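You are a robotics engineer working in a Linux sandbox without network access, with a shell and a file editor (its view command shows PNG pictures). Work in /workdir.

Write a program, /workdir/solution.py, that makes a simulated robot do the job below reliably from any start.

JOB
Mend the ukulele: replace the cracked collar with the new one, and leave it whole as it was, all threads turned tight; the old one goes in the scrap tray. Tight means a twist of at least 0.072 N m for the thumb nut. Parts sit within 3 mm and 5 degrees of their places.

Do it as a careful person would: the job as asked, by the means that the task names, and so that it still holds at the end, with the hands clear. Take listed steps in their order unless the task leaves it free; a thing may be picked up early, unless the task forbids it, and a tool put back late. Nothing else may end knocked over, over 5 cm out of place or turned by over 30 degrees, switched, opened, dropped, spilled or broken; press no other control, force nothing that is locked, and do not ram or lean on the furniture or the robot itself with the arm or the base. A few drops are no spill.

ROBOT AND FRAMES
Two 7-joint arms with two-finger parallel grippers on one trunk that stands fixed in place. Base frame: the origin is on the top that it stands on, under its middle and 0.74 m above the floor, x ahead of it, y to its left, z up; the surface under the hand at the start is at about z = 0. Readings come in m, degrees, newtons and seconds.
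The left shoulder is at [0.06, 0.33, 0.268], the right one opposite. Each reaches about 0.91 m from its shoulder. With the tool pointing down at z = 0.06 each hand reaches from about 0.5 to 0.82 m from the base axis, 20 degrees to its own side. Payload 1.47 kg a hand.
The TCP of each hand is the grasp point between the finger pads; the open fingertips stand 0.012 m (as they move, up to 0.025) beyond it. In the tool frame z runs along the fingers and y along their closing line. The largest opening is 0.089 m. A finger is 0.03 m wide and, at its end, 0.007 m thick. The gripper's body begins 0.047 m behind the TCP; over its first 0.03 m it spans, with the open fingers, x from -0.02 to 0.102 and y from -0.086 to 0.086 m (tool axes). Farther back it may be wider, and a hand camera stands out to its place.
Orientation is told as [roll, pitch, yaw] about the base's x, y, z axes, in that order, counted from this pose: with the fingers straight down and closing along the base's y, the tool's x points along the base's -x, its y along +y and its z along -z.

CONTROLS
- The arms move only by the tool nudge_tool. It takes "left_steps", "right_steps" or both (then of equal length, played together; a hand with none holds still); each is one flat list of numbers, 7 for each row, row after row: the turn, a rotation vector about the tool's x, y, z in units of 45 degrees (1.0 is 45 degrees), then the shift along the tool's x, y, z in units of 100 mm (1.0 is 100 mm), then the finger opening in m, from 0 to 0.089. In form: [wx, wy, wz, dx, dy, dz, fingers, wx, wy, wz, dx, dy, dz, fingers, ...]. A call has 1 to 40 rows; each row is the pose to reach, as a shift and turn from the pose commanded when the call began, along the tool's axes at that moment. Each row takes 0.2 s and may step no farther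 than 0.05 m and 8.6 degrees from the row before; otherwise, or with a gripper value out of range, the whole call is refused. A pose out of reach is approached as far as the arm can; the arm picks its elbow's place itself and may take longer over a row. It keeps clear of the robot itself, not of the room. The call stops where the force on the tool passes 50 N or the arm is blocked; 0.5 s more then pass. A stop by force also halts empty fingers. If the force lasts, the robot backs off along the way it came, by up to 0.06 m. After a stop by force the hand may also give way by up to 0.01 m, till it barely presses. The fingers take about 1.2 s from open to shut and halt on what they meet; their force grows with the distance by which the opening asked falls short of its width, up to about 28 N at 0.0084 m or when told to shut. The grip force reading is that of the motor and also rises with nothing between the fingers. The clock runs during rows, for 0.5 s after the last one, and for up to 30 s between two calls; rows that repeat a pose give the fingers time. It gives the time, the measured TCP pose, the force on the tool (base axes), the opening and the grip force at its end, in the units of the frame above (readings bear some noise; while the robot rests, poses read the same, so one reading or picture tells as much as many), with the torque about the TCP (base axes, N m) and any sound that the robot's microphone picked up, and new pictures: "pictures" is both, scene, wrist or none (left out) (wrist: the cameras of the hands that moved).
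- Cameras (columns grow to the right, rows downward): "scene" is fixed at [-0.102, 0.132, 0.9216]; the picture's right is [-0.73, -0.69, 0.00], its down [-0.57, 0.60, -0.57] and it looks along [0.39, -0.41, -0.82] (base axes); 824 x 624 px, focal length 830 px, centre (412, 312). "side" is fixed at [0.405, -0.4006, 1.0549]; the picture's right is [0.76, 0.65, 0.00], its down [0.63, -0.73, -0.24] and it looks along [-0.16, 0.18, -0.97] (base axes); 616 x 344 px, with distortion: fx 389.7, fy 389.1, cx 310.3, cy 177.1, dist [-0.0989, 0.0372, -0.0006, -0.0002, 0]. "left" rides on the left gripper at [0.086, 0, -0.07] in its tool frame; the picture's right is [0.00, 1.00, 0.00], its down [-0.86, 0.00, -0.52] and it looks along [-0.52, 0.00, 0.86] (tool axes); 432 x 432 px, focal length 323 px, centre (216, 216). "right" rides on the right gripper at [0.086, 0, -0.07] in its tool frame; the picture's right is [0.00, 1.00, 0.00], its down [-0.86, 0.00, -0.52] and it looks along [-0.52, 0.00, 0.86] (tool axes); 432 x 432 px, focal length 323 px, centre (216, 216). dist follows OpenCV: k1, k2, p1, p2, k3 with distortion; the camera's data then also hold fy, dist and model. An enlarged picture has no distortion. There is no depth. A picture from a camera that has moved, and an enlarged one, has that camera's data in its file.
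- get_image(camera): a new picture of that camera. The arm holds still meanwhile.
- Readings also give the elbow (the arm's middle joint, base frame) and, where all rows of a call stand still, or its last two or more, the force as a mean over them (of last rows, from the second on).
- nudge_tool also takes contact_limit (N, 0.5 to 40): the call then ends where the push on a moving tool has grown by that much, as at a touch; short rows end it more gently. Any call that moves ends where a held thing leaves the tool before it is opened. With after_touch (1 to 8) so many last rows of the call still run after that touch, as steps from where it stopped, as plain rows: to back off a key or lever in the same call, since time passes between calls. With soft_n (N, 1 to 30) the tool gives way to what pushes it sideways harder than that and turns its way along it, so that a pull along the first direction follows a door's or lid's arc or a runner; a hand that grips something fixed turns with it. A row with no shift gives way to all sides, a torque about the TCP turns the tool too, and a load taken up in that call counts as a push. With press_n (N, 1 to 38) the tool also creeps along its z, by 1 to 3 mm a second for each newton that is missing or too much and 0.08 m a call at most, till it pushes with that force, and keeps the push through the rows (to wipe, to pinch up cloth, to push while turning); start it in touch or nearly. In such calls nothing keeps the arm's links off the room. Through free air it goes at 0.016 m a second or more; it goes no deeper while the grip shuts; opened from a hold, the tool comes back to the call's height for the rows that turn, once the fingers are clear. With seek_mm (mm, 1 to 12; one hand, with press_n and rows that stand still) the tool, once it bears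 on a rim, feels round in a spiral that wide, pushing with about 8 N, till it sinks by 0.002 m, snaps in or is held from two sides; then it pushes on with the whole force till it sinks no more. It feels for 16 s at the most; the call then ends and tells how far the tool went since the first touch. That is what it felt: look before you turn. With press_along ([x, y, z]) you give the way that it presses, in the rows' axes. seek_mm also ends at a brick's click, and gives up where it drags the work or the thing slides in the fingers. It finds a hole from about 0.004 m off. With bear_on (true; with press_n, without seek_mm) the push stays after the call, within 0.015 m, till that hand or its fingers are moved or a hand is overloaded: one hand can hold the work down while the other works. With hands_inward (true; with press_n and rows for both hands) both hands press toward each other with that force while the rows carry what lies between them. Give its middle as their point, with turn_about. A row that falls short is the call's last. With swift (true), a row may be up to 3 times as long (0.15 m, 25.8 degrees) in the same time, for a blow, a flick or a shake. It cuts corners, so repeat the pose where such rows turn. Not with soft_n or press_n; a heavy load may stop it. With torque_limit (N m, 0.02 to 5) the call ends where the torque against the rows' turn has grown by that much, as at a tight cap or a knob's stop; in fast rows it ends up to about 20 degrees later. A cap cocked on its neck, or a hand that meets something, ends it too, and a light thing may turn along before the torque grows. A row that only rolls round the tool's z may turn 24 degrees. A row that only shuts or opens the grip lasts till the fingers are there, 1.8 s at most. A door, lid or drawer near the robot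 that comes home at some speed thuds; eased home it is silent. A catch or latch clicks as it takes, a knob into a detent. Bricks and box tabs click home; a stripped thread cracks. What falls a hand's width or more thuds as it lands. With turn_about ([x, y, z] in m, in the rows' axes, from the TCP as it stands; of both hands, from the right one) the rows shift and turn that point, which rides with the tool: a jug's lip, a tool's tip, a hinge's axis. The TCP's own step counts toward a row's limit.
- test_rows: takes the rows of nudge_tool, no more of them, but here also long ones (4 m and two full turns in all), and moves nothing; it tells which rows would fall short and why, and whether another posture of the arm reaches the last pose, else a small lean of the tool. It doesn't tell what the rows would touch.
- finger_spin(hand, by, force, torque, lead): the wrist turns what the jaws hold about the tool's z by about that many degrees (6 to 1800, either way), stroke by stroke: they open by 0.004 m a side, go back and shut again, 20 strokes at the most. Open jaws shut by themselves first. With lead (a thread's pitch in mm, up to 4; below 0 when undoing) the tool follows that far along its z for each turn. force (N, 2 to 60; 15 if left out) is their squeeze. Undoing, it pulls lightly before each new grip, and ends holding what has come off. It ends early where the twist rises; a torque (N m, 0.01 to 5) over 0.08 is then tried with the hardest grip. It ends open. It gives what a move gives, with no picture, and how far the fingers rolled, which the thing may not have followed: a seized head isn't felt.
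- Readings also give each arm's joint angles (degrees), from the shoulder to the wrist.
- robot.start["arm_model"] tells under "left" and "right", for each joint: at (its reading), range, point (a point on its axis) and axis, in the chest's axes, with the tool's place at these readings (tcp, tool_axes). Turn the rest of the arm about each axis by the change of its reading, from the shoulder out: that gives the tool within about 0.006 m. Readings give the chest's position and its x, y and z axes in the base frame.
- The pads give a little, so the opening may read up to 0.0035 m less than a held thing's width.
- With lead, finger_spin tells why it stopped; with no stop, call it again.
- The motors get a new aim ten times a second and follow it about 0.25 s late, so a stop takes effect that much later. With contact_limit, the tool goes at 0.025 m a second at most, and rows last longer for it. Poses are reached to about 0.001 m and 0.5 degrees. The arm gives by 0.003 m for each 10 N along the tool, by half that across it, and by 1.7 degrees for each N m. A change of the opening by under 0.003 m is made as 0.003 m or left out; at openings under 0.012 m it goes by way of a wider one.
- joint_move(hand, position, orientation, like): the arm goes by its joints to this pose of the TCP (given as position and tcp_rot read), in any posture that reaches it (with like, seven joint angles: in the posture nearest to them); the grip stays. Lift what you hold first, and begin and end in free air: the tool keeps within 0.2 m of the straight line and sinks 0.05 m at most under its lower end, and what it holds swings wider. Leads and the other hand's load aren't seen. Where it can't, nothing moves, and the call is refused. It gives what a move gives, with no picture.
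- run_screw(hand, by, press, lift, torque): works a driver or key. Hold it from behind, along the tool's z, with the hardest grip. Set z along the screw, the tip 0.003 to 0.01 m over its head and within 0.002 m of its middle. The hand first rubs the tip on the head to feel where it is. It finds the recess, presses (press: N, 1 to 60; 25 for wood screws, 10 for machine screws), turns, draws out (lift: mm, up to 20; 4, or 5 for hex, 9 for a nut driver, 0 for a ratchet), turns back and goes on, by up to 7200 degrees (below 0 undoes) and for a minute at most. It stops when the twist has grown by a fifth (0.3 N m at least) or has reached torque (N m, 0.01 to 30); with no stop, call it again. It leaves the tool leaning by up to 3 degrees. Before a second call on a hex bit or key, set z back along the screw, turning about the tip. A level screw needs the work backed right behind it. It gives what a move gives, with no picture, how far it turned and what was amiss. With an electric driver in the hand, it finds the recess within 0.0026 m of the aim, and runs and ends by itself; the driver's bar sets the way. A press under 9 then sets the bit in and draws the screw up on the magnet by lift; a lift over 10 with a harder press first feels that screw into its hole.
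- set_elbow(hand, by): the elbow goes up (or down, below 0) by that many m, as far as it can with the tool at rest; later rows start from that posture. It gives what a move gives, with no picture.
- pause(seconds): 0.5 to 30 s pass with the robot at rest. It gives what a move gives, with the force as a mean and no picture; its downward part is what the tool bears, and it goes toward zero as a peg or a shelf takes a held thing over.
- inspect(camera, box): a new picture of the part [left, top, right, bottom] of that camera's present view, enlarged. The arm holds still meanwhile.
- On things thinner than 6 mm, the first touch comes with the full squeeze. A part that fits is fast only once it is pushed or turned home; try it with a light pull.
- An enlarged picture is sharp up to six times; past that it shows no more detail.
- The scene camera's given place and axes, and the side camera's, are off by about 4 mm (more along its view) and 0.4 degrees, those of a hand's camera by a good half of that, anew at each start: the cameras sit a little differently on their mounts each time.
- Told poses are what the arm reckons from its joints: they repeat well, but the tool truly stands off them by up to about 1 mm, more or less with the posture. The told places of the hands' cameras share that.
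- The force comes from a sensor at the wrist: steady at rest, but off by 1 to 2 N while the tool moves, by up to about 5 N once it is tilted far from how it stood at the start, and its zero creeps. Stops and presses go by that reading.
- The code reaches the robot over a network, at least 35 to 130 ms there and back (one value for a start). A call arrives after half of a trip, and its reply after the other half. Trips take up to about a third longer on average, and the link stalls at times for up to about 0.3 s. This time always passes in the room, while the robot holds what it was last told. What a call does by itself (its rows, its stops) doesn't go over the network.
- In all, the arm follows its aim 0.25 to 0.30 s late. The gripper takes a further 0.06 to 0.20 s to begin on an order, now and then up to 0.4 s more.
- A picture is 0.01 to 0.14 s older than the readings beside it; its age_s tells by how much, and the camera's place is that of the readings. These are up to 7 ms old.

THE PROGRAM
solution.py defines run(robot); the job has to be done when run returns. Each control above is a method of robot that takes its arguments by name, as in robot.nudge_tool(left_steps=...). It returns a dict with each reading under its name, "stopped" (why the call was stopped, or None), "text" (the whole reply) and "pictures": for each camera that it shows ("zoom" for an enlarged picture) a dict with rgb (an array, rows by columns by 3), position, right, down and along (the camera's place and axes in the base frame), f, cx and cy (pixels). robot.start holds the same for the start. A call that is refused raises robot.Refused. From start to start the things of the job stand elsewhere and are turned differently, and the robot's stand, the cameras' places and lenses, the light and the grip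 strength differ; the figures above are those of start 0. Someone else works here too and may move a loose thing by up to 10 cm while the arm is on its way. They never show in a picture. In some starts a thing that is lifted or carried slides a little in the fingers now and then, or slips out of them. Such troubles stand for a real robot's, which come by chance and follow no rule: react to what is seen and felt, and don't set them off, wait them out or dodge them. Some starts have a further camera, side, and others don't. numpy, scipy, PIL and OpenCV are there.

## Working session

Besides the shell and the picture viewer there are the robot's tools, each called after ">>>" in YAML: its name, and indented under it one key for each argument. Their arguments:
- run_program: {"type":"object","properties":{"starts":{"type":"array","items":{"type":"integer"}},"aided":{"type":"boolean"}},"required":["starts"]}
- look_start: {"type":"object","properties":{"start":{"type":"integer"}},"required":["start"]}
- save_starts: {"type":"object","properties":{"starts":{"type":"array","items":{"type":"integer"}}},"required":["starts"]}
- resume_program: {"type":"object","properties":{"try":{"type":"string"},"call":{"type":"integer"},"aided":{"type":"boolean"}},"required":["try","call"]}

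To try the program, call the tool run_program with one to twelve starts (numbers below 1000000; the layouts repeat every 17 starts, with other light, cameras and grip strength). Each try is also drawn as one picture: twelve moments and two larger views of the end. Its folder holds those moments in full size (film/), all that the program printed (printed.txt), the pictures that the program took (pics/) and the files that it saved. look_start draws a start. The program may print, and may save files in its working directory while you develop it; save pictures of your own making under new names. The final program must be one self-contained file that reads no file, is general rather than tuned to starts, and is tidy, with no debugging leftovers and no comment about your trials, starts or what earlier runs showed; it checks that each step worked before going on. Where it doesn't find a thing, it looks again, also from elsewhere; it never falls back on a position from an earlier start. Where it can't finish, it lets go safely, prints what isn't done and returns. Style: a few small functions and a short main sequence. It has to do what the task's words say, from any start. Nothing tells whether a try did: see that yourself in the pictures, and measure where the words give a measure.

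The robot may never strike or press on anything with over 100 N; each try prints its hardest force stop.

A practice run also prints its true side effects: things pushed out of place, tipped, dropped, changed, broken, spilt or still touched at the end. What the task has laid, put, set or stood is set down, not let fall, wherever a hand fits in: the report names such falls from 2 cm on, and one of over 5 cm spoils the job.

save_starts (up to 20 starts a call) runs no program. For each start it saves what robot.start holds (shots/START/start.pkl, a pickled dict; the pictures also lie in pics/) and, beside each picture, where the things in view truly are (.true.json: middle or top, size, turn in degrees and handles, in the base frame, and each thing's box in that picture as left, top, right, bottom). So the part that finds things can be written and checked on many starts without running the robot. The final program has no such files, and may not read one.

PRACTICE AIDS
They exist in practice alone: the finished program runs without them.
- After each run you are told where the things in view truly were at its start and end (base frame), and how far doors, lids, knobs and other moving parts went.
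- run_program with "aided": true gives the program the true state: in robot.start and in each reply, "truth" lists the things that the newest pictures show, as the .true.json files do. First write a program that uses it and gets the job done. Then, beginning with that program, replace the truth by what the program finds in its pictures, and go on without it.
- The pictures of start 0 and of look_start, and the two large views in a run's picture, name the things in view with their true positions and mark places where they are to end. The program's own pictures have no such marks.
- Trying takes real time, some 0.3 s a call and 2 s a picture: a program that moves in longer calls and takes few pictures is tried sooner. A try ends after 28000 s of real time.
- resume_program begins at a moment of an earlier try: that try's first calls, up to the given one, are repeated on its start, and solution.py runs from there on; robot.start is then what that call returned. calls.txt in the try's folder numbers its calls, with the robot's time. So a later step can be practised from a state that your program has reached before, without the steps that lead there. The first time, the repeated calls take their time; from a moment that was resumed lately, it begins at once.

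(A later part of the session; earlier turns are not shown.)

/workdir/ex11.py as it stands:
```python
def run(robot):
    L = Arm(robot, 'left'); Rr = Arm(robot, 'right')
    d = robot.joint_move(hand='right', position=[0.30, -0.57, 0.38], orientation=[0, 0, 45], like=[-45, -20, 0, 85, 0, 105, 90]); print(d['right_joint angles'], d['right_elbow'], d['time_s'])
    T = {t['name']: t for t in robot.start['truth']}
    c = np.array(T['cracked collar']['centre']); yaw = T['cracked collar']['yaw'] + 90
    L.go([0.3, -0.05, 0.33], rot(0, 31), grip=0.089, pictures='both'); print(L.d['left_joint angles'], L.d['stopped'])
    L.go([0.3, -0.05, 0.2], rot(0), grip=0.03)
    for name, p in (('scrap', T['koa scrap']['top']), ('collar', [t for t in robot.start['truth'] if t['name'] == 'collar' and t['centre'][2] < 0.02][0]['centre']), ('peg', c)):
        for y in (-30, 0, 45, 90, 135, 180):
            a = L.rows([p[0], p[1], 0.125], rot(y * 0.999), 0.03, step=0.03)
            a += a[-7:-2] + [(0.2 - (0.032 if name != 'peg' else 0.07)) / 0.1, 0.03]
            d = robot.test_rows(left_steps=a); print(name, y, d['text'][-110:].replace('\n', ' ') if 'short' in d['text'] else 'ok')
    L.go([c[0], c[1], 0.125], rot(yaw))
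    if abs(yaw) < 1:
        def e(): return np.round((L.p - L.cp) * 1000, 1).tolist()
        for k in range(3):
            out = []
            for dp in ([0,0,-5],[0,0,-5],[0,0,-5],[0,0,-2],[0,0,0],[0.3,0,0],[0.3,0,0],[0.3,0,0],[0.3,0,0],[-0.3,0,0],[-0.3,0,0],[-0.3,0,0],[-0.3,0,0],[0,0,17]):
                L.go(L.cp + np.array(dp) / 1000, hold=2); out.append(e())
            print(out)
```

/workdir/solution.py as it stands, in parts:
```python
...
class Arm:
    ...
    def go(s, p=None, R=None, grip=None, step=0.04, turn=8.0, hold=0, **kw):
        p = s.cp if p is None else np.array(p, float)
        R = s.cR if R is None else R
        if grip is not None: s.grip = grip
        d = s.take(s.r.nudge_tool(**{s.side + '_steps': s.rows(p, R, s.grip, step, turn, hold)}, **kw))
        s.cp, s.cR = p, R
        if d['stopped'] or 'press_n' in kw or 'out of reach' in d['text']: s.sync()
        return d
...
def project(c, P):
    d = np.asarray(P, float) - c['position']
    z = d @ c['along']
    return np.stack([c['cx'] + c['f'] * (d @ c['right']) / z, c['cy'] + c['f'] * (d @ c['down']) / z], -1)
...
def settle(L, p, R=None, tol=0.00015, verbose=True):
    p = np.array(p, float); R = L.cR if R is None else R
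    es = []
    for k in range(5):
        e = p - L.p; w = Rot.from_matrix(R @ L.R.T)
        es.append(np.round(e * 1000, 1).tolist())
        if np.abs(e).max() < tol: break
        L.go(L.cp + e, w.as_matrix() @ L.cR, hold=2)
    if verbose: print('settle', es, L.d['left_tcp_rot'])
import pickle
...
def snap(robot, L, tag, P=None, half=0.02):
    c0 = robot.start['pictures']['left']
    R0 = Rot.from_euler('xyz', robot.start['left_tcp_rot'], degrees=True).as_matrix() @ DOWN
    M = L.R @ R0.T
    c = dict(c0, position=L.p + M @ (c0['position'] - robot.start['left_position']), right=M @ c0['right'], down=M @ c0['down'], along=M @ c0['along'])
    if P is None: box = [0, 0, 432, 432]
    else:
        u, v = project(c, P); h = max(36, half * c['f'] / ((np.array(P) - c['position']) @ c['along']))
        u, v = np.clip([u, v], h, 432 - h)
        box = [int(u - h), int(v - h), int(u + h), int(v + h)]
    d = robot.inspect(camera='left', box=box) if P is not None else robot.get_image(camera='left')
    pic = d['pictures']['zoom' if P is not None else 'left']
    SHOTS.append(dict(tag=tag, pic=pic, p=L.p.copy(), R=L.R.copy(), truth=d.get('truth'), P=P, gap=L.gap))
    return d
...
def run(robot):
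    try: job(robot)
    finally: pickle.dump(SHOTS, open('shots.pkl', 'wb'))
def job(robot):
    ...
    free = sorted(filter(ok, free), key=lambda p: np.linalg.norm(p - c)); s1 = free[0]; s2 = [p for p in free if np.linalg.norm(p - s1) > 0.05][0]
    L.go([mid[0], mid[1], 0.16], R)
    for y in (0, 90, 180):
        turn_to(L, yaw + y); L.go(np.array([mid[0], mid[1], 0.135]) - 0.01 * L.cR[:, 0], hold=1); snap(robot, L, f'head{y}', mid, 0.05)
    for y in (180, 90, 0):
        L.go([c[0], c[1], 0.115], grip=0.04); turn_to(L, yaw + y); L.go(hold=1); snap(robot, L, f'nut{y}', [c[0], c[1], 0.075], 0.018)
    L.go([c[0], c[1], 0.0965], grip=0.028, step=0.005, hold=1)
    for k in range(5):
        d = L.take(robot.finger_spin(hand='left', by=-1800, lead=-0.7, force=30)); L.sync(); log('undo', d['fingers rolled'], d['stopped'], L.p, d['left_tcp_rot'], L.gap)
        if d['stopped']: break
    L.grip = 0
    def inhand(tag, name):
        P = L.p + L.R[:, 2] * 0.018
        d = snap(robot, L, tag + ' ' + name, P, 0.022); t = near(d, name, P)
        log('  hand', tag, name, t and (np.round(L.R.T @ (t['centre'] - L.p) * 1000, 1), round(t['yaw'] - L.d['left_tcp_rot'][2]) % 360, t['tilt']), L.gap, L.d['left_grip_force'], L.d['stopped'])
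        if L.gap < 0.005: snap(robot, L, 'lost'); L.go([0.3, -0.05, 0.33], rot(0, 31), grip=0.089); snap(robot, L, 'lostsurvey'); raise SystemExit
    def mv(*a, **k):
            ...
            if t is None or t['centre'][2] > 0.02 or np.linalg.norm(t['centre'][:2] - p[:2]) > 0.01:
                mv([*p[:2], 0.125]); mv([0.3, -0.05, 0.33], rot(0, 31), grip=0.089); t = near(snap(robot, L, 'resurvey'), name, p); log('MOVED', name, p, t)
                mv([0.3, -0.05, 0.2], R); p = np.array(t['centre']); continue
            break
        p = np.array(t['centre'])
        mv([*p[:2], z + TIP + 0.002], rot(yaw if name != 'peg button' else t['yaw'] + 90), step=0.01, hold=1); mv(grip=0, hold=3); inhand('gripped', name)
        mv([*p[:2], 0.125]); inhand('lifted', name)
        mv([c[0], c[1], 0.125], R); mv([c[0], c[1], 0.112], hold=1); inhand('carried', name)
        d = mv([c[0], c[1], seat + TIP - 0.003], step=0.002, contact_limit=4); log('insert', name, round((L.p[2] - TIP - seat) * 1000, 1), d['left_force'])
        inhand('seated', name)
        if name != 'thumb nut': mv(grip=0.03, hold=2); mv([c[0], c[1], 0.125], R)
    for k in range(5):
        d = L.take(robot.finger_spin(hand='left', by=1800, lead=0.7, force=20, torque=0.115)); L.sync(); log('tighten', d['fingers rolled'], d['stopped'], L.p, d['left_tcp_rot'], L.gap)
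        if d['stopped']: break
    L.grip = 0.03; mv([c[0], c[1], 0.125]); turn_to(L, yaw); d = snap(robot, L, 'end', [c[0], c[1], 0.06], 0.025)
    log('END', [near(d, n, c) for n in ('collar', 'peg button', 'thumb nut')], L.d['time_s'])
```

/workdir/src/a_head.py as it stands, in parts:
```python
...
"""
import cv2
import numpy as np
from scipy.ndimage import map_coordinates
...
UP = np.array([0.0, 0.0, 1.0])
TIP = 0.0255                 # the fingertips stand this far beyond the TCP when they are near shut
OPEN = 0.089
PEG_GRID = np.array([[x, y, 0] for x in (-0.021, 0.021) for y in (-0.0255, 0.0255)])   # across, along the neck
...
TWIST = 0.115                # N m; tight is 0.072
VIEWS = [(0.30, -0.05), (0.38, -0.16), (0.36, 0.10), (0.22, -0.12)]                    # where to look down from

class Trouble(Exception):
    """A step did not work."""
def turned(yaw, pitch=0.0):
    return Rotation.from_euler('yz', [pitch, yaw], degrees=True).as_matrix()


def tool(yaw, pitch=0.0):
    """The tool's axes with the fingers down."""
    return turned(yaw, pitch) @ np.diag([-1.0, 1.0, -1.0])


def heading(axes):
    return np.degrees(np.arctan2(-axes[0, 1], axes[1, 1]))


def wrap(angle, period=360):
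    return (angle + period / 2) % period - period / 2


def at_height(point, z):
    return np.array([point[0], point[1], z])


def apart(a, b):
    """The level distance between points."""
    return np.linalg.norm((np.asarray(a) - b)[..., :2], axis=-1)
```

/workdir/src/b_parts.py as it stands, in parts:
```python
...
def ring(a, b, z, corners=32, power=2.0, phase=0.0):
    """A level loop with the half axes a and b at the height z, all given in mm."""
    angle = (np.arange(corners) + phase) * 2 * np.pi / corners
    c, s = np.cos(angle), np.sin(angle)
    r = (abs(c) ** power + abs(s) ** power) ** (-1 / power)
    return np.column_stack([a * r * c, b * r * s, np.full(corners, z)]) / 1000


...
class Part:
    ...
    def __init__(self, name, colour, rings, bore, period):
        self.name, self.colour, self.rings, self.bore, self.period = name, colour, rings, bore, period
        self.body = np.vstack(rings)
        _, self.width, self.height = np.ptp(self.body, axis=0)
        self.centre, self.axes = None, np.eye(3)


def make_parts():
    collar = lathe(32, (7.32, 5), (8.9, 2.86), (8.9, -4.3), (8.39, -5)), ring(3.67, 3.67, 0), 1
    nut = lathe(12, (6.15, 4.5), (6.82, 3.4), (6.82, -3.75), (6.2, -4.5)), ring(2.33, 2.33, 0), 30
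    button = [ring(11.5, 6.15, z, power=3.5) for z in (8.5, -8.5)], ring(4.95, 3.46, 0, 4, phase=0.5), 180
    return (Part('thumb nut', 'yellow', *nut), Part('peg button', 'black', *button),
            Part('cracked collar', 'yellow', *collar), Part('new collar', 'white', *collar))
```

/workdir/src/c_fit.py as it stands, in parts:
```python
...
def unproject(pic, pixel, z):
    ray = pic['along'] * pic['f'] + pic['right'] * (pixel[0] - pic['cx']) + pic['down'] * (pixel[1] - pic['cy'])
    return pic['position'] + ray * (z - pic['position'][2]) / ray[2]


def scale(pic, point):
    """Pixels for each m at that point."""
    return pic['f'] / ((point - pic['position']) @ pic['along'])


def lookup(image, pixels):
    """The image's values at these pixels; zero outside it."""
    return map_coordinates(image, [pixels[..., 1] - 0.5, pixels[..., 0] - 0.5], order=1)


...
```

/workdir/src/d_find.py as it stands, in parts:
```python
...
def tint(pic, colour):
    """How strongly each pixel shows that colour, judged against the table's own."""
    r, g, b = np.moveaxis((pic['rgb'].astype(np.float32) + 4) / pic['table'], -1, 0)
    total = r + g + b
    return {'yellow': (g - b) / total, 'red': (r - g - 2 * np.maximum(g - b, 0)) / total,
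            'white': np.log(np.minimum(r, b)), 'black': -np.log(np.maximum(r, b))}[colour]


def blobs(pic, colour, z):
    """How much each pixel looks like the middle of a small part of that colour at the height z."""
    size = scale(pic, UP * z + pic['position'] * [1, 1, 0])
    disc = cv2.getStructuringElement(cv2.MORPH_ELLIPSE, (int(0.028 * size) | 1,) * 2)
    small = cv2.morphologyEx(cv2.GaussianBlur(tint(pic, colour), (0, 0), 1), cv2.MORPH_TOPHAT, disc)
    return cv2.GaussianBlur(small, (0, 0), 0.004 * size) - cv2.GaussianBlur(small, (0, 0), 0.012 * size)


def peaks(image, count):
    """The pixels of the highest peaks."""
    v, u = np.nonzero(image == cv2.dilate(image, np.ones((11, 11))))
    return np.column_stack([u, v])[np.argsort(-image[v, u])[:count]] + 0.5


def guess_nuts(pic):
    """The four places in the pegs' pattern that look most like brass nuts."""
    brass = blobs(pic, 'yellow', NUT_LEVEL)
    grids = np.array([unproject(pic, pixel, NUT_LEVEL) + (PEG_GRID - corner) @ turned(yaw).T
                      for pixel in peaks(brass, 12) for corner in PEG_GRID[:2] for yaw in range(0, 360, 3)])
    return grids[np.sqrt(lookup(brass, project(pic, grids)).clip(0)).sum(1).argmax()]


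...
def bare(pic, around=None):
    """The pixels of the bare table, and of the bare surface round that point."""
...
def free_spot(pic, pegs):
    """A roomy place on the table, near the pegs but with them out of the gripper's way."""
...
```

View /workdir/view/m.png

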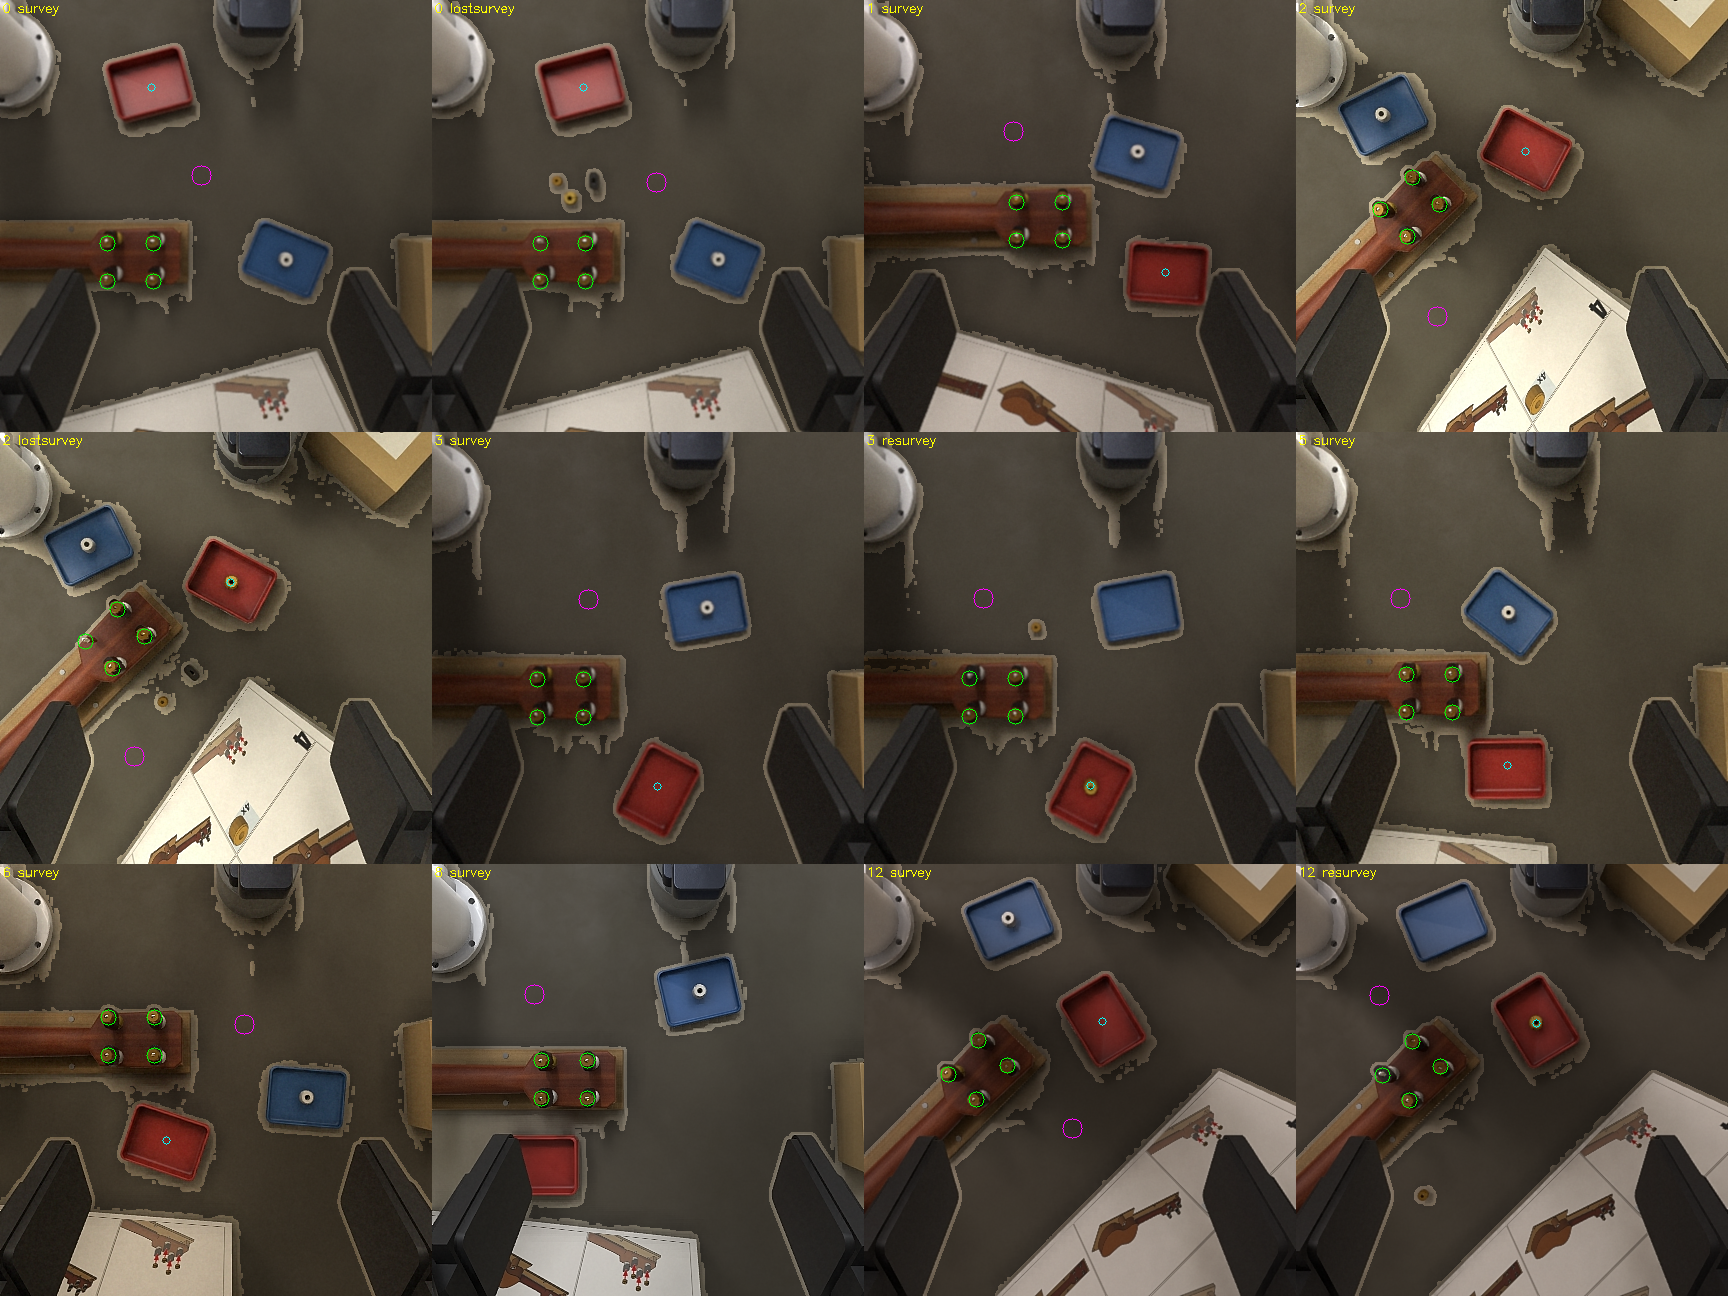

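```bash
cd /workdir && python3 - <<'E'
s=open('src/a_head.py').read()
s=s.replace("VIEWS = [(0.30, -0.05), (0.38, -0.16), (0.36, 0.10), (0.22, -0.12)]                    # where to look down from",
"VIEWS = [(0.29, -0.05), (0.37, -0.16), (0.35, 0.10), (0.22, -0.12)]   # where to look down from")
s=s.replace("import cv2\n","from types import SimpleNamespace\n\nimport cv2\n")
open('src/a_head.py','w').write(s)
s=open('src/b_parts.py').read()
s=s.replace("self.centre, self.axes = None, np.eye(3)","self.centre, self.axes, self.seen, self.home = None, np.eye(3), False, None")
open('src/b_parts.py','w').write(s)
s=open('src/d_find.py').read()
s=s.replace("0.004 * size)","0.005 * size)")
open('src/d_find.py','w').write(s)
E
cat > src/e_hand.py <<'E'

# ---------------------------------------------------------------- the hand

class Hand:
    """The left hand. It is moved by the place of its fingertips and the tool's axes, both in the base frame."""

    def __init__(self, robot):
        self.robot, self.opening, self.load = robot, OPEN, None
        self.read(robot.start)
        self.first = robot.start['pictures']['left'], self.tips, self.axes
        self.camera_error, self.table = np.zeros(3), None

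    def read(self, reply):
        axes = Rotation.from_euler('xyz', reply['left_tcp_rot'], degrees=True).as_matrix() @ tool(0)
        tips = reply['left_position'] + TIP * axes[:, 2]
        if self.load:
            turn = axes @ self.axes.T
            self.load.centre, self.load.axes = tips + turn @ (self.load.centre - self.tips), turn @ self.load.axes
        self.aim = self.tips, self.axes = tips, axes
        self.gap, self.wrist = reply['left_finger_gap'], reply['left_joint angles'][6]
        return reply.get('stopped')

    def turn_to(self, tips, axes):
        """The turn about the upright that keeps the wrist joint in its range, and that joint's angle after it."""
        swing = np.degrees(np.arctan2(*(tips - SHOULDER)[1::-1]) - np.arctan2(*(self.tips - SHOULDER)[1::-1]))
        wrist = wrap(self.wrist + heading(axes) - heading(self.axes) - swing)
        return wrist - self.wrist + swing, wrist

    def rows(self, tips, axes, step):
        start, before = self.aim
        turn = self.turn_to(tips, axes)[0]
        lean = Rotation.from_matrix(turned(-turn) @ axes @ before.T)
        count = int(max(np.linalg.norm(tips - start) / step, np.hypot(turn, np.degrees(lean.magnitude())) / 8.5)) + 1
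        rows = []
        for t in np.arange(1, count + 1) / count:
            now = turned(turn * t) @ Rotation.from_rotvec(lean.as_rotvec() * t).as_matrix() @ before
            shift = before.T @ ((tips - start) * t - TIP * (now - before)[:, 2])
            rows.append([*Rotation.from_matrix(before.T @ now).as_rotvec(degrees=True) / 45, *shift * 10, self.opening])
        return np.array(rows + rows[-1:])

    def reaches(self, tips, axes):
        rows = self.rows(tips, axes, 0.04)
        return (abs(self.turn_to(tips, axes)[1]) < 160 and len(rows) <= 40
                and 'fall short' not in self.robot.test_rows(left_steps=rows.ravel().tolist())['text'])

    def move(self, tips=None, axes=None, opening=None, step=0.04, **feel):
        """Goes there in a straight line. With a limit or a press in feel it may end early; it tells if it did."""
        tips, axes = self.aim[0] if tips is None else tips, self.aim[1] if axes is None else axes
        self.opening = self.opening if opening is None else opening
        stopped = self.read(self.robot.nudge_tool(left_steps=self.rows(tips, axes, step).ravel().tolist(), **feel))
        if self.load and self.gap < self.load.width / 2:
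            lost, self.load, self.load.seen = self.load, None, False
            raise Trouble(f'the {lost.name} slipped out')
        if not stopped and 'press_n' not in feel and np.linalg.norm(tips - self.tips) < 0.004:
            self.aim = tips, axes
        elif not feel:
            raise Trouble(stopped or 'the hand fell short')
        return stopped

    def rise(self, z):
        self.move(at_height(self.aim[0], max(z, self.aim[0][2])))

    def look(self, point=None, half=0.024):
        """A picture from the hand's camera: all of its view, or enlarged round that point."""
        if point is None:
            pic = self.robot.get_image(camera='left')['pictures']['left']
            self.table = np.median(pic['rgb'], axis=(0, 1)).astype(np.float32) + 4
        else:
            pic, tips, axes = self.first
            point = tips + axes @ self.axes.T @ (point - self.tips) + axes @ self.camera_error
            middle = len(pic['rgb']) / 2
            half = np.clip(half * scale(pic, point), middle / 6, middle)
            u, v = project(pic, point).clip(half, 2 * middle - half)
            box = [int(u - half), int(v - half), int(u + half), int(v + half)]
            pic = self.robot.inspect(camera='left', box=box)['pictures']['zoom']
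        return dict(pic, position=pic['position'] - self.axes @ self.camera_error, table=self.table)

E
cat > src/f_look.py <<'E'

# ---------------------------------------------------------------- looking

def overviews(hand):
    """Pictures from straight above, each from another place."""
    for view in VIEWS:
        hand.move(at_height(view, 0.31), tool(0, 31), None if hand.load else OPEN)
        yield hand.look()


def look_for(hand, what, finder):
    """What the finder makes of the first overview in which it finds anything, and that overview."""
    for pic in overviews(hand):
        found = finder(pic)
        if found is not None:
            return found, pic
    raise Trouble(f'I cannot find {what}')


def sight(hand, part, near=None, depths=(-0.003, 0, 0.003), least=0.55, pic=None):
    """Looks closely at where the part should be. Tells whether it is there, and if so notes its pose."""
    near = part.centre if near is None else near
    pic = pic or hand.look(near)
    poses = [(unproject(pic, project(pic, near), near[2] + depth), turned(yaw))
             for depth in depths for yaw in range(0, part.period, 10)]
    score, centre, axes = fit(pic, part, poses, 0.008, held=hand.load is part)
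    inside = project(pic, centre + 0.75 * part.body @ axes.T)
    yellow = np.percentile(lookup(tint(pic, 'yellow'), inside), 70) > 0.1
    part.seen = score > least and yellow == (part.colour == 'yellow')
    if part.seen:
        part.centre, part.axes = centre, axes
    return part.seen


def on_peg(peg, point):
    return apart(point, peg.top) < 0.005


def search(hand, peg, part):
    """Finds a loose part: where it was last, or else at any speck of its colour. Gives the overview."""
    def finder(pic):
        places = [unproject(pic, pixel, part.height / 2) for pixel in peaks(blobs(pic, part.colour, 0), 14)]
        if part.centre is not None:
            places.sort(key=lambda place: apart(place, part.centre))
        for place in [part.centre] * bool(part.seen) + places:
            depths = part.height / 2 - place[2] + np.array([0, 0.02, 0.042, 0.07])
            if sight(hand, part, place, depths) and apart(peg.others, part.centre).min() > 0.012:
                return part.centre
        part.seen = False

    return look_for(hand, f'the {part.name}', finder)[1]


def fit_nuts(hand, nut, guesses):
    """The middles of the four nuts and the picture that they are in; None if they are not there."""
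    pic = hand.look(guesses.mean(0), 0.055)
    found = [nut.centre for guess in guesses if sight(hand, nut, guess, least=0.45, pic=pic)]
    return (np.array(found), pic) if len(found) == 4 else None


def grid_yaw(nuts):
    """The direction across the headstock."""
    return np.angle((nuts @ [1, 1j, 0]) @ (PEG_GRID @ [1, -1j, 0]), deg=True)


def find_peg(hand, nut):
    """Finds the peg whose collar is yellowed and cracked, and the way to turn the hand for it."""
    (nuts, _), _ = look_for(hand, 'the pegs', lambda pic: fit_nuts(hand, nut, guess_nuts(pic)))
    for yaw in sorted(grid_yaw(nuts) + np.arange(4) * 90, key=lambda yaw: abs(wrap(yaw))):
        over = nuts.mean(0) + 0.04 * UP
        if not hand.reaches(over, tool(yaw)):
            continue
        hand.move(over, tool(yaw))
        nuts, pic = fit_nuts(hand, nut, nuts) or (nuts, None)
        if pic:
            near_side = ring(8.5, 8.5, -25)[np.r_[-8:9]] @ tool(yaw).T * [1, 1, -1]
            yellow = lookup(tint(pic, 'yellow'), project(pic, nuts[:, None] + near_side)).mean(1)
            if np.diff(np.sort(yellow))[-1] > 0.06:
                k = yellow.argmax()
                outward = grid_yaw(nuts) + (180 if PEG_GRID[k, 0] > 0 else 0)
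                for yaw in outward, outward + 180:
                    if hand.reaches(nuts[k], tool(yaw)):
                        return SimpleNamespace(top=nuts[k] + UP * nut.height / 2, others=np.delete(nuts, k, 0), yaw=yaw)
    raise Trouble('I cannot make out a cracked collar within reach')


def measure_peg(hand, peg, nut):
    """Looks at the peg's nut from several sides and touches it. That places the peg and sets the camera right."""
    over, slopes, seen = peg.top + 0.012 * UP, [], []
    for yaw in peg.yaw + np.array([90, 180, 270, 0]):
        if hand.reaches(over, tool(yaw)):
            hand.move(over + 0.01 * UP, tool(yaw), 0.04)
            hand.move(over)
            if sight(hand, nut, peg.top - UP * nut.height / 2):
                slopes.append(np.hstack([np.eye(3)[:, :2], hand.axes]))
                seen.append(nut.centre + UP * nut.height / 2)
    if len(seen) < 2:
        raise Trouble('I cannot see the thumb nut from two sides')
    hand.move(at_height(np.mean(seen, axis=0), over[2]), opening=0)
    if not hand.move(hand.aim[0] - 0.02 * UP, step=0.001, contact_limit=2):
        raise Trouble('I cannot feel the thumb nut')
    x = np.linalg.lstsq(np.vstack(slopes), np.ravel(seen - UP * hand.tips[2]), rcond=None)[0]
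    peg.top, hand.camera_error = at_height(x, hand.tips[2]), hand.camera_error + x[2:]
    peg.clear = peg.top[2] + 0.022
    hand.rise(peg.clear)


def best_yaw(hand, peg, pic, point, yaws=range(0, 360, 15)):
    """The turn of the hand, within reach, that leaves the fingers and the gripper's body the most room."""
    fingers = np.array([[x, y, 0] for x in np.linspace(-0.015, 0.015, 7) for y in (-0.027, -0.02, 0.02, 0.027)])
    body = np.array([[x, y, 0] for x in np.linspace(-0.03, 0.11, 15) for y in np.linspace(-0.09, 0.09, 19)])
    free = bare(pic, point)

    def room(yaw):
        at_fingers, at_body = (point + patch @ tool(yaw).T for patch in (fingers, body))
        over_pegs = apart(at_body[:, None], np.vstack([peg.others, peg.top])).min() < 0.012
        return (4 * lookup(free, project(pic, at_fingers)).mean() + lookup(free, project(pic, at_body)).mean()
                - over_pegs - abs(wrap(yaw - peg.yaw)) / 1000)

    for yaw in sorted(yaws, key=room, reverse=True):
        if hand.reaches(point, tool(yaw)):
            return yaw
    raise Trouble('the hand cannot reach there')

E
cat > src/g_steps.py <<'E'

# ---------------------------------------------------------------- handling

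def spin(hand, peg, nut, by, **more):
    """Turns the nut on its stud with the fingertips well above the button; tells why the turning stopped."""
    sight(hand, nut)
    z = max(nut.centre[2] + 0.0025, nut.home[2] + 0.004) - nut.height / 2
    hand.move(at_height(peg.top, z), tool(heading(hand.aim[1])), 0.026, step=0.005)
    return hand.read(hand.robot.finger_spin(hand='left', by=by, lead=float(np.copysign(0.7, by)), **more)) or ''


def unscrew(hand, peg, nut):
    for _ in range(6):
        if 'come off' in spin(hand, peg, nut, -720, force=30):
            hand.opening, nut.centre = 0, hand.tips + 0.002 * UP
            return
    raise Trouble('the thumb nut does not come off')


def take(hand, peg, part):
    """Finds the part, grips it and lifts it clear of the pegs."""
    if hand.load:
        return
    pic = None if part.seen and on_peg(peg, part.centre) else search(hand, peg, part)
    yaw = peg.yaw
    if not on_peg(peg, part.centre):
        ways = heading(part.axes) + np.arange(0, 360, 180 if part.period == 180 else 15)
        yaw = best_yaw(hand, peg, pic, part.centre, ways)
    for close in False, True:
        hand.move(at_height(part.centre, part.centre[2] + 0.018 if close else peg.clear), tool(yaw), part.width + 0.018)
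        if not sight(hand, part):
            raise Trouble(f'the {part.name} is no longer there')
        yaw += wrap(heading(part.axes) - yaw, 180) * (part.period == 180)
    if part.period == 30 and on_peg(peg, part.centre):
        unscrew(hand, peg, part)
    else:
        grasp = at_height(part.centre, max(part.centre[2] - part.height / 2, 0) + 0.0025)
        hand.move(grasp, tool(yaw), step=0.004, contact_limit=5)
        if hand.tips[2] > grasp[2] + 0.002:
            raise Trouble(f'something is in the way of the {part.name}')
        hand.move(opening=0)
    if abs(hand.gap - part.width) > 0.0035:
        hand.move(opening=part.width + 0.018)
        raise Trouble(f'the fingers missed the {part.name}')
    hand.load = part
    hand.move(at_height(hand.aim[0], peg.clear), step=0.01)


def put(hand, peg, part, goal, yaw):
    """Lines the held part up over the goal, lowers it till it bears, lets go and checks that it is there."""
    over = peg.top[2] if on_peg(peg, goal) else goal[2] + 0.012
    hand.move(at_height(goal, peg.clear), tool(yaw))
    hand.move(at_height(goal, over + 0.015))
    sight(hand, part)
    turn = turned(wrap(yaw - heading(part.axes), 180) * (part.period == 180) + heading(part.axes)) @ part.axes.T
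    tips = goal - turn @ (part.centre - hand.tips)
    hand.move(tips + UP * (over + 0.004 + part.height / 2 - goal[2]), turn @ hand.axes)
    hand.move(tips - 0.003 * UP, step=0.002, contact_limit=3)
    if on_peg(peg, goal) and part.centre[2] > goal[2] + 0.0025:
        hand.move(press_n=8, seek_mm=3)
    if part.centre[2] > goal[2] + 0.0025:
        raise Trouble(f'the {part.name} does not go down')
    hand.load = None
    hand.move(opening=hand.gap + 0.012)
    hand.move(hand.aim[0] + 0.02 * UP, step=0.01)
    if not sight(hand, part) or np.linalg.norm(part.centre - goal) > (0.0025 if on_peg(peg, goal) else 0.01):
        raise Trouble(f'the {part.name} did not stay where it was put')
    hand.rise(peg.clear)


# ---------------------------------------------------------------- the steps

def lay_aside(hand, peg, part):
    spot, pic = look_for(hand, 'room on the table', lambda pic: free_spot(pic, np.vstack([peg.others, peg.top])))
    yaw = best_yaw(hand, peg, pic, spot)
    take(hand, peg, part)
    put(hand, peg, part, spot + UP * part.height / 2, yaw)


def scrap(hand, peg, part):
    spot, pic = look_for(hand, 'the scrap tray', scrap_tray)
    yaw = best_yaw(hand, peg, pic, spot)
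    take(hand, peg, part)
    put(hand, peg, part, spot + UP * part.height / 2, yaw)
    if apart(look_for(hand, 'the scrap tray', scrap_tray)[0], part.centre) > 0.022:
        raise Trouble(f'the {part.name} is not in the tray')


def put_on(hand, peg, part):
    take(hand, peg, part)
    put(hand, peg, part, part.home + UP * (THREAD if part.period == 30 else 0), peg.yaw)


def tighten(hand, peg, nut):
    hand.move(at_height(peg.top, peg.top[2] + 0.012), tool(peg.yaw), 0.03)
    for _ in range(6):
        if 'torque asked for' in spin(hand, peg, nut, 720, force=20, torque=TWIST):
            break
    else:
        raise Trouble('the thumb nut does not get tight')
    hand.rise(peg.top[2] + 0.012)
    hand.move(axes=tool(peg.yaw))
    if not sight(hand, nut) or nut.centre[2] > nut.home[2] + 0.0015:
        raise Trouble('the thumb nut is not down on the button')


def persist(step, hand, peg, part):
    """Does a step; after a mishap the hand rises and the step starts afresh."""
    for tries_left in range(4, -1, -1):
        try:
            return step(hand, peg, part)
        except Trouble as trouble:
            if not tries_left:
                raise
            print(f'{trouble}; trying again')
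            hand.rise(peg.clear)


def run(robot):
    hand, (nut, button, old, new) = Hand(robot), make_parts()
    robot.joint_move(hand='right', position=[0.32, -0.71, 0.35], orientation=[0, 0, 35], like=[-55, 0, 0, 115, 0, 85, 90])
    peg = find_peg(hand, nut)
    measure_peg(hand, peg, nut)
    level = peg.top
    for part in nut, button, old:
        part.centre = part.home = level - UP * part.height / 2
        part.seen, level = True, level - UP * part.height
    new.home = old.home
    for step, part in [(lay_aside, nut), (lay_aside, button), (scrap, old), (put_on, new), (put_on, button), (put_on, nut), (tighten, nut)]:
        persist(step, hand, peg, part)
    sight(hand, button, least=0.3)
    hand.rise(0.2)
E
python3 - <<'E'
s=open('/workdir/src/a_head.py').read()
s=s.replace("TWIST = ","THREAD = 0.0045              # the nut rests this far above its seat before it is turned\nSHOULDER = np.array([0.06, 0.33, 0.268])\nTWIST = ")
open('/workdir/src/a_head.py','w').write(s)
E
cat > dev.py <<'E'


# ===== development logging =====
import pickle as _pk, traceback as _tb, sys as _sys
_LOG = open('log.txt', 'w'); _SHOTS = []; _T = {}
def _log(*a): print(f"{_T.get('t', 0):6.1f}", *a, file=_LOG, flush=True)
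def _mm(v): return np.round(np.asarray(v) * 1000, 1).tolist()
class _Proxy:
    def __init__(s, r): s._r = r; s.start = r.start; s.Refused = r.Refused; s.n = 0
    def __getattr__(s, name):
        def call(**k):
            d = getattr(s._r, name)(**k); s.n += 1
            if 'time_s' in d: _T['t'] = d['time_s']
            if 'truth' in d and d['truth']: _T['truth'] = d['truth']
            rest = {a: b for a, b in k.items() if a != 'left_steps'}
            if name == 'finger_spin' or (name == 'nudge_tool' and (rest or d['stopped'])):
                _log(f'#{s.n}', name, rest, d.get('fingers rolled', ''), _mm(d['left_position']), d['left_tcp_rot'], 'gap', d['left_finger_gap'], 'F', d['left_force'], (d['stopped'] or '')[:150])
            if name == 'test_rows' and 'fall short' in d['text']: _log('  test_rows', d['text'][:200].replace('\n', ' '))
            if name == 'nudge_tool' and ('out of reach' in d['text'] or 'sound' in d['text']): _log(f'#{s.n} TEXT', [l for l in d['text'].split('\n') if 'reach' in l or 'sound' in l])
            _T['n'] = s.n
            return d
        return call
_look0 = Hand.look
def _look(self, point=None, **k):
    pic = _look0(self, point, **k) if 'half' not in k else _look0(self, point, k['half'])
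    _SHOTS.append(dict(n=_T['n'], pic=pic, point=point, tips=self.tips, axes=self.axes, fits=[], truth=_T.get('truth')))
    return pic
Hand.look = lambda self, point=None, half=0.024: _look(self, point, half=half)
_fit0 = fit
def fit(pic, part, poses, reach, held=False):
    out = _fit0(pic, part, poses, reach, held); _T['fit'] = out
    _SHOTS[-1]['fits'].append((part.name, held, *out)); return out
_sight0 = sight
def sight(hand, part, *a, **k):
    ok = _sight0(hand, part, *a, **k); s, c, ax = _T['fit']
    _log(f"  #{_T['n']} [{len(_SHOTS) - 1}] sight", part.name, 'held' if hand.load is part else '', bool(ok), round(float(s), 2), _mm(c), 'yaw', round(heading(ax), 1), 'tilt', round(np.degrees(np.arccos(min(1, ax[2, 2]))), 1), _mm(hand.axes.T @ (c - hand.tips)) if hand.load is part else '')
    return ok
def _wrap(name):
    f = globals()[name]
    def g(*a, **k):
        _log(f"#{_T.get('n')}", name, *[x.name for x in a if isinstance(x, Part)], *[_mm(x) for x in a if isinstance(x, np.ndarray) and x.shape == (3,)])
        try: out = f(*a, **k)
        except Trouble as e: _log('TROUBLE in', name, e); raise
        if name == 'best_yaw': _log('   yaw', round(float(out)))
        if name == 'measure_peg': _log('   peg', _mm(a[1].top), 'yaw', round(a[1].yaw, 1), 'cam', _mm(a[0].camera_error))
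        return out
    globals()[name] = g
for _n in 'find_peg measure_peg search best_yaw lay_aside scrap put_on tighten take put set_upright screw_on'.split():
    if _n in globals(): _wrap(_n)
_run0 = run
def run(robot):
    try: _run0(_Proxy(robot))
    except BaseException: _log(_tb.format_exc()); print(_tb.format_exc()[-600:])
    finally:
        _log('END')
        for s in _SHOTS: s['pic'] = dict(s['pic'], rgb=cv2.imencode('.png', s['pic']['rgb'])[1])
        _pk.dump(_SHOTS, open('shots.pkl', 'wb'))
E
cat > build.sh <<'E'
#!/bin/bash
cd /workdir; cat src/[a-z]_*.py > clean.py
if [ "$1" = clean ]; then cp clean.py solution.py; else cat clean.py dev.py > solution.py; fi
python3 -m py_compile solution.py && wc -l clean.py
E
chmod +x build.sh; ./build.sh
```

```text
581 clean.py
```

>>> run_program:
  starts: [17]
  aided: true

```text
start 17: the program ran to its end; ended at 56 s after 48 calls; force stops 0; side effects: none; picture: runs/017_start17/film.png
truly, at the start (base frame, m): collar middle [0.323, 0.044, 0.009], turned -112.0 degrees; peg button middle [0.294, -0.171, 0.06], turned -90.0 degrees; collar middle [0.336, -0.171, 0.047], turned -90.0 degrees; peg button middle [0.336, -0.171, 0.06], turned -90.0 degrees; collar middle [0.294, -0.12, 0.047], turned -90.0 degrees; peg button middle [0.294, -0.12, 0.06], turned -90.0 degrees; collar middle [0.336, -0.12, 0.047], turned -90.0 degrees; peg button middle [0.336, -0.12, 0.06], turned -90.0 degrees; thumb nut middle [0.294, -0.171, 0.073], turned -90.0 degrees; thumb nut middle [0.336, -0.171, 0.073], turned -90.0 degrees; thumb nut middle [0.294, -0.12, 0.073], turned -90.0 degrees; thumb nut middle [0.336, -0.12, 0.073], turned -90.0 degrees; cracked collar middle [0.294, -0.171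, 0.047], turned -90.0 degrees; koa scrap top [0.094, -0.136, 0.004], turned -75.0 degrees; blue tray middle [0.323, 0.044, 0.005], turned -112.0 degrees; leaflet middle [0.593, -0.091, 0.133], turned -75.0 degrees
truly, at the end (base frame, m): collar middle [0.323, 0.044, 0.009], turned -112.0 degrees; peg button middle [0.294, -0.171, 0.06], turned -90.0 degrees; collar middle [0.336, -0.171, 0.047], turned -90.0 degrees; peg button middle [0.336, -0.171, 0.06], turned -90.0 degrees; collar middle [0.294, -0.12, 0.047], turned -90.0 degrees; peg button middle [0.294, -0.12, 0.06], turned -90.0 degrees; collar middle [0.336, -0.12, 0.047], turned -90.0 degrees; peg button middle [0.336, -0.12, 0.06], turned -90.0 degrees; thumb nut middle [0.294, -0.171, 0.073], turned -90.0 degrees; thumb nut middle [0.336, -0.171, 0.073], turned -90.0 degrees; thumb nut middle [0.294, -0.12, 0.073], turned -90.0 degrees; thumb nut middle [0.336, -0.12, 0.073], turned -90.0 degrees; cracked collar middle [0.294, -0.171, 0.047], turned -90.0 degrees; koa scrap top [0.094, -0.136, 0.004], turned -75.0 degrees; blue tray middle [0.323, 0.044, 0.005], turned -112.0 degrees; scrap tray middle [0.094, -0.136, 0.01], turned -75.0 degrees
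the hand fell short; trying again
the hand fell short; trying again
the hand fell short; trying again
the hand fell short; trying again
^^^^^^^
  File "solution.py", line 525, in lay_aside
    take(hand, peg, part)
    ~~~~^^^^^^^^^^^^^^^^^
  File "solution.py", line 623, in g
    try: out = f(*a, **k)
               ~^^^^^^^^^
  File "solution.py", line 479, in take
    hand.move(at_height(part.centre, part.centre[2] + 0.018 if close else peg.clear), tool(yaw), part.width + 0.018)
    ~~~~~~~~~^^^^^^^^^^^^^^^^^^^^^^^^^^^^^^^^^^^^^^^^^^^^^^^^^^^^^^^^^^^^^^^^^^^^^^^^^^^^^^^^^^^^^^^^^^^^^^^^^^^^^^^
  File "solution.py", line 305, in move
    raise Trouble(stopped or 'the hand fell short')
<run_path>.Trouble: the hand fell short
```

```bash
cd /workdir && head -40 runs/017_start17/log.txt | cut -c1-260
```

```text
   2.1 #1 find_peg thumb nut
   3.8   #4 [1] sight thumb nut  True 0.77 [334.0, -122.2, 72.7] yaw 6.8 tilt 0.0 
   3.8   #4 [1] sight thumb nut  True 0.8 [333.2, -172.2, 75.4] yaw -6.1 tilt 0.0 
   3.8   #4 [1] sight thumb nut  True 0.76 [291.7, -121.7, 74.2] yaw 20.2 tilt 0.0 
   3.8   #4 [1] sight thumb nut  True 0.81 [291.8, -173.5, 71.0] yaw 11.7 tilt 0.0 
   8.2   #7 [2] sight thumb nut  True 0.8 [336.2, -121.6, 68.8] yaw -1.0 tilt 0.0 
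   8.2   #7 [2] sight thumb nut  True 0.8 [335.5, -173.3, 69.5] yaw -1.1 tilt 0.0 
   8.2   #7 [2] sight thumb nut  True 0.79 [292.6, -121.8, 71.1] yaw -0.7 tilt 0.0 
   8.2   #7 [2] sight thumb nut  True 0.77 [292.8, -173.0, 70.0] yaw -2.8 tilt 0.0 
   8.2 #8 measure_peg thumb nut
  13.9   #12 [3] sight thumb nut  True 0.83 [295.0, -171.5, 70.4] yaw 2.0 tilt 0.0 
  18.6   #16 [4] sight thumb nut  True 0.88 [293.8, -169.2, 70.5] yaw 20.4 tilt 0.0 
  23.4   #20 [5] sight thumb nut  True 0.79 [291.7, -170.8, 70.5] yaw 13.2 tilt 0.0 
  23.4   test_rows left hand would fall short: row 22, 23, 24, 25, 26, 27, 28, 29, 30, 31, 32, 33 (row 22: the arm would meet the robot's body; short by 0.0 m and 117.0 degrees; another posture of the arm reaches the la
  28.1 #23 nudge_tool {'contact_limit': 2}  [293.2, -170.8, 102.2] [0.1, -0.2, -90.3] gap 0.0 F [0.1, -0.2, 0.3] stopped in row 12 (left hand): the force on the tool changed by as much as was asked; the commanded pose now lies on the row's line, as far along a
  29.1    peg [293.4, -171.1, 76.7] yaw 359.8 cam [0.4, -1.7, 1.7]
  29.1 #24 lay_aside thumb nut
  36.4 #26 best_yaw [220.0, -50.0, 0.0]
  36.4    yaw 330
  36.4 #27 take thumb nut
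  38.4 #28 TEXT ['left hand out of reach, approached as far as the arm can: row 5 (row 5: joint 1 at its end (1 is at the shoulder); short by 0.02 m and 3.0 degrees)']
  38.4 TROUBLE in take the hand fell short
  38.4 TROUBLE in lay_aside the hand fell short
  39.4 #29 lay_aside thumb nut
  41.0 #31 best_yaw [220.0, -50.0, 0.0]
  41.0    yaw 315
  41.0 #32 take thumb nut
  42.9 #33 TEXT ['left hand out of reach, approached as far as the arm can: row 5 (row 5: joint 1 at its end (1 is at the shoulder); short by 0.016 m and 2.0 degrees)']
  42.9 TROUBLE in take the hand fell short
  42.9 TROUBLE in lay_aside the hand fell short
  43.9 #34 lay_aside thumb nut
  45.5 #36 best_yaw [220.0, -50.0, 0.0]
  45.5    yaw 315
  45.5 #37 take thumb nut
  47.4 #38 TEXT ['left hand out of reach, approached as far as the arm can: row 5 (row 5: joint 1 at its end (1 is at the shoulder); short by 0.015 m and 2.0 degrees)']
  47.4 TROUBLE in take the hand fell short
  47.4 TROUBLE in lay_aside the hand fell short
  48.4 #39 lay_aside thumb nut
  50.0 #41 best_yaw [220.0, -50.0, 0.0]
  50.0    yaw 315
```

```bash
cd /workdir && python3 - <<'E'
s=open('src/e_hand.py').read()
s=s.replace("""            rows.append([*Rotation.from_matrix(before.T @ now).as_rotvec(degrees=True) / 45, *shift * 10, self.opening])
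""","""            spin = Rotation.from_matrix(before.T @ now).as_rotvec(degrees=True) / 45
            if rows and spin @ rows[-1][:3] < 0:
                spin *= 1 - 8 / np.linalg.norm(spin)
            rows.append([*spin, *shift * 10, self.opening])
""")
open('src/e_hand.py','w').write(s)
s=open('src/f_look.py').read()
s=s.replace("""    x = np.linalg.lstsq(np.vstack(slopes), np.ravel(seen - UP * hand.tips[2]), rcond=None)[0]
    peg.top, hand.camera_error = at_height(x, hand.tips[2]), hand.camera_error + x[2:]""","""    z = hand.tips[2] + 0.001   # shut fingers are that much shorter
    x = np.linalg.lstsq(np.vstack(slopes), np.ravel(seen - UP * z), rcond=None)[0]
    peg.top, hand.camera_error = at_height(x, z), hand.camera_error + x[2:]""")
open('src/f_look.py','w').write(s)
s=open('dev.py').read()
s=s.replace("            if name == 'test_rows'","            if name == 'nudge_tool' and len(k['left_steps']) > 42 and not rest: _log(f'  #{s.n} J', np.round(d['left_joint angles']).astype(int).tolist(), _mm(d['left_position']), d['left_tcp_rot'], len(k['left_steps']) // 7)\n            if name == 'test_rows'")
s=s.replace("(d['stopped'] or '')[:150]","(d['stopped'] or '')[:60 if 'commanded' in (d['stopped'] or '') else 200]")
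open('dev.py','w').write(s)
E
./build.sh; grep -rh "commanded pose now" runs/0*/printed.txt runs/0*/log.txt | head -1 | cut -c1-600
```

```text
585 clean.py
time_s: 9.6 | left_position: [0.3005, 0.0505, 0.0124] | left_tcp_rot: [0.0, 0.0, -0.1] | left_force: [-0.1, 0.3, 0.0] | left_wrist_torque: [-0.06, -0.02, 0.01] | left_finger_gap: 0.0887 | left_grip_force: 0.0 | left joints allow a turn about the tool's z of: [50.0, -350.0] | stopped in row 22 (left hand): the force on the tool changed by as much as was asked; the commanded pose now lies on the row's line, as far along as the tool got STOP stopped in row 22 (left hand): the force on the tool changed by as much as was asked; the commanded pose now lies on the row's line, as far along as the tool
```

>>> run_program:
  starts: [17]
  aided: true

```text
start 17: the program ran to its end; ended at 288 s after 75 calls; force stops 0; side effects: koa button0 is still touched; picture: runs/018_start17/film.png
truly, at the start (base frame, m): collar middle [0.323, 0.044, 0.009], turned -112.0 degrees; peg button middle [0.294, -0.171, 0.06], turned -90.0 degrees; collar middle [0.336, -0.171, 0.047], turned -90.0 degrees; peg button middle [0.336, -0.171, 0.06], turned -90.0 degrees; collar middle [0.294, -0.12, 0.047], turned -90.0 degrees; peg button middle [0.294, -0.12, 0.06], turned -90.0 degrees; collar middle [0.336, -0.12, 0.047], turned -90.0 degrees; peg button middle [0.336, -0.12, 0.06], turned -90.0 degrees; thumb nut middle [0.294, -0.171, 0.073], turned -90.0 degrees; thumb nut middle [0.336, -0.171, 0.073], turned -90.0 degrees; thumb nut middle [0.294, -0.12, 0.073], turned -90.0 degrees; thumb nut middle [0.336, -0.12, 0.073], turned -90.0 degrees; cracked collar middle [0.294, -0.171, 0.047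], turned -90.0 degrees; koa scrap top [0.094, -0.136, 0.004], turned -75.0 degrees; blue tray middle [0.323, 0.044, 0.005], turned -112.0 degrees; leaflet middle [0.593, -0.091, 0.133], turned -75.0 degrees
truly, at the end (base frame, m): collar middle [0.323, 0.044, 0.009], turned -112.0 degrees; peg button middle [0.234, -0.213, 0.106], turned -68.0 degrees; collar middle [0.336, -0.171, 0.047], turned -90.0 degrees; peg button middle [0.336, -0.171, 0.06], turned -90.0 degrees; collar middle [0.294, -0.12, 0.047], turned -90.0 degrees; peg button middle [0.294, -0.12, 0.06], turned -90.0 degrees; collar middle [0.336, -0.12, 0.047], turned -90.0 degrees; peg button middle [0.336, -0.12, 0.06], turned -90.0 degrees; thumb nut middle [0.22, -0.05, 0.005], turned 60.0 degrees; thumb nut middle [0.336, -0.171, 0.073], turned -90.0 degrees; thumb nut middle [0.294, -0.12, 0.073], turned -90.0 degrees; thumb nut middle [0.336, -0.12, 0.073], turned -90.0 degrees; cracked collar middle [0.294, -0.171, 0.047], turned -90.0 degrees; koa scrap top [0.094, -0.136, 0.004], turned -75.0 degrees; scrap tray middle [0.094, -0.136, 0.01], turned -75.0 degrees; blue tray middle [0.323, 0.044, 0.005], turned -112.0 degrees
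the hand fell short; trying again
the hand fell short; trying again
the hand fell short; trying again
the hand fell short; trying again
pot(pic, np.vstack([peg.others, peg.top])))
                ~~~~~~~~^^^^^^^^^^^^^^^^^^^^^^^^^^^^^^^^^^^^^^^^^^^^^^^^^^^^^^^^^^^^^^^^^^^^^^^^^^^^^^^^^^^^^^^^^
  File "solution.py", line 341, in look_for
    for pic in overviews(hand):
               ~~~~~~~~~^^^^^^
  File "solution.py", line 335, in overviews
    hand.move(at_height(view, 0.31), tool(0, 31), None if hand.load else OPEN)
    ~~~~~~~~~^^^^^^^^^^^^^^^^^^^^^^^^^^^^^^^^^^^^^^^^^^^^^^^^^^^^^^^^^^^^^^^^^
  File "solution.py", line 308, in move
    raise Trouble(stopped or 'the hand fell short')
<run_path>.Trouble: the hand fell short
```

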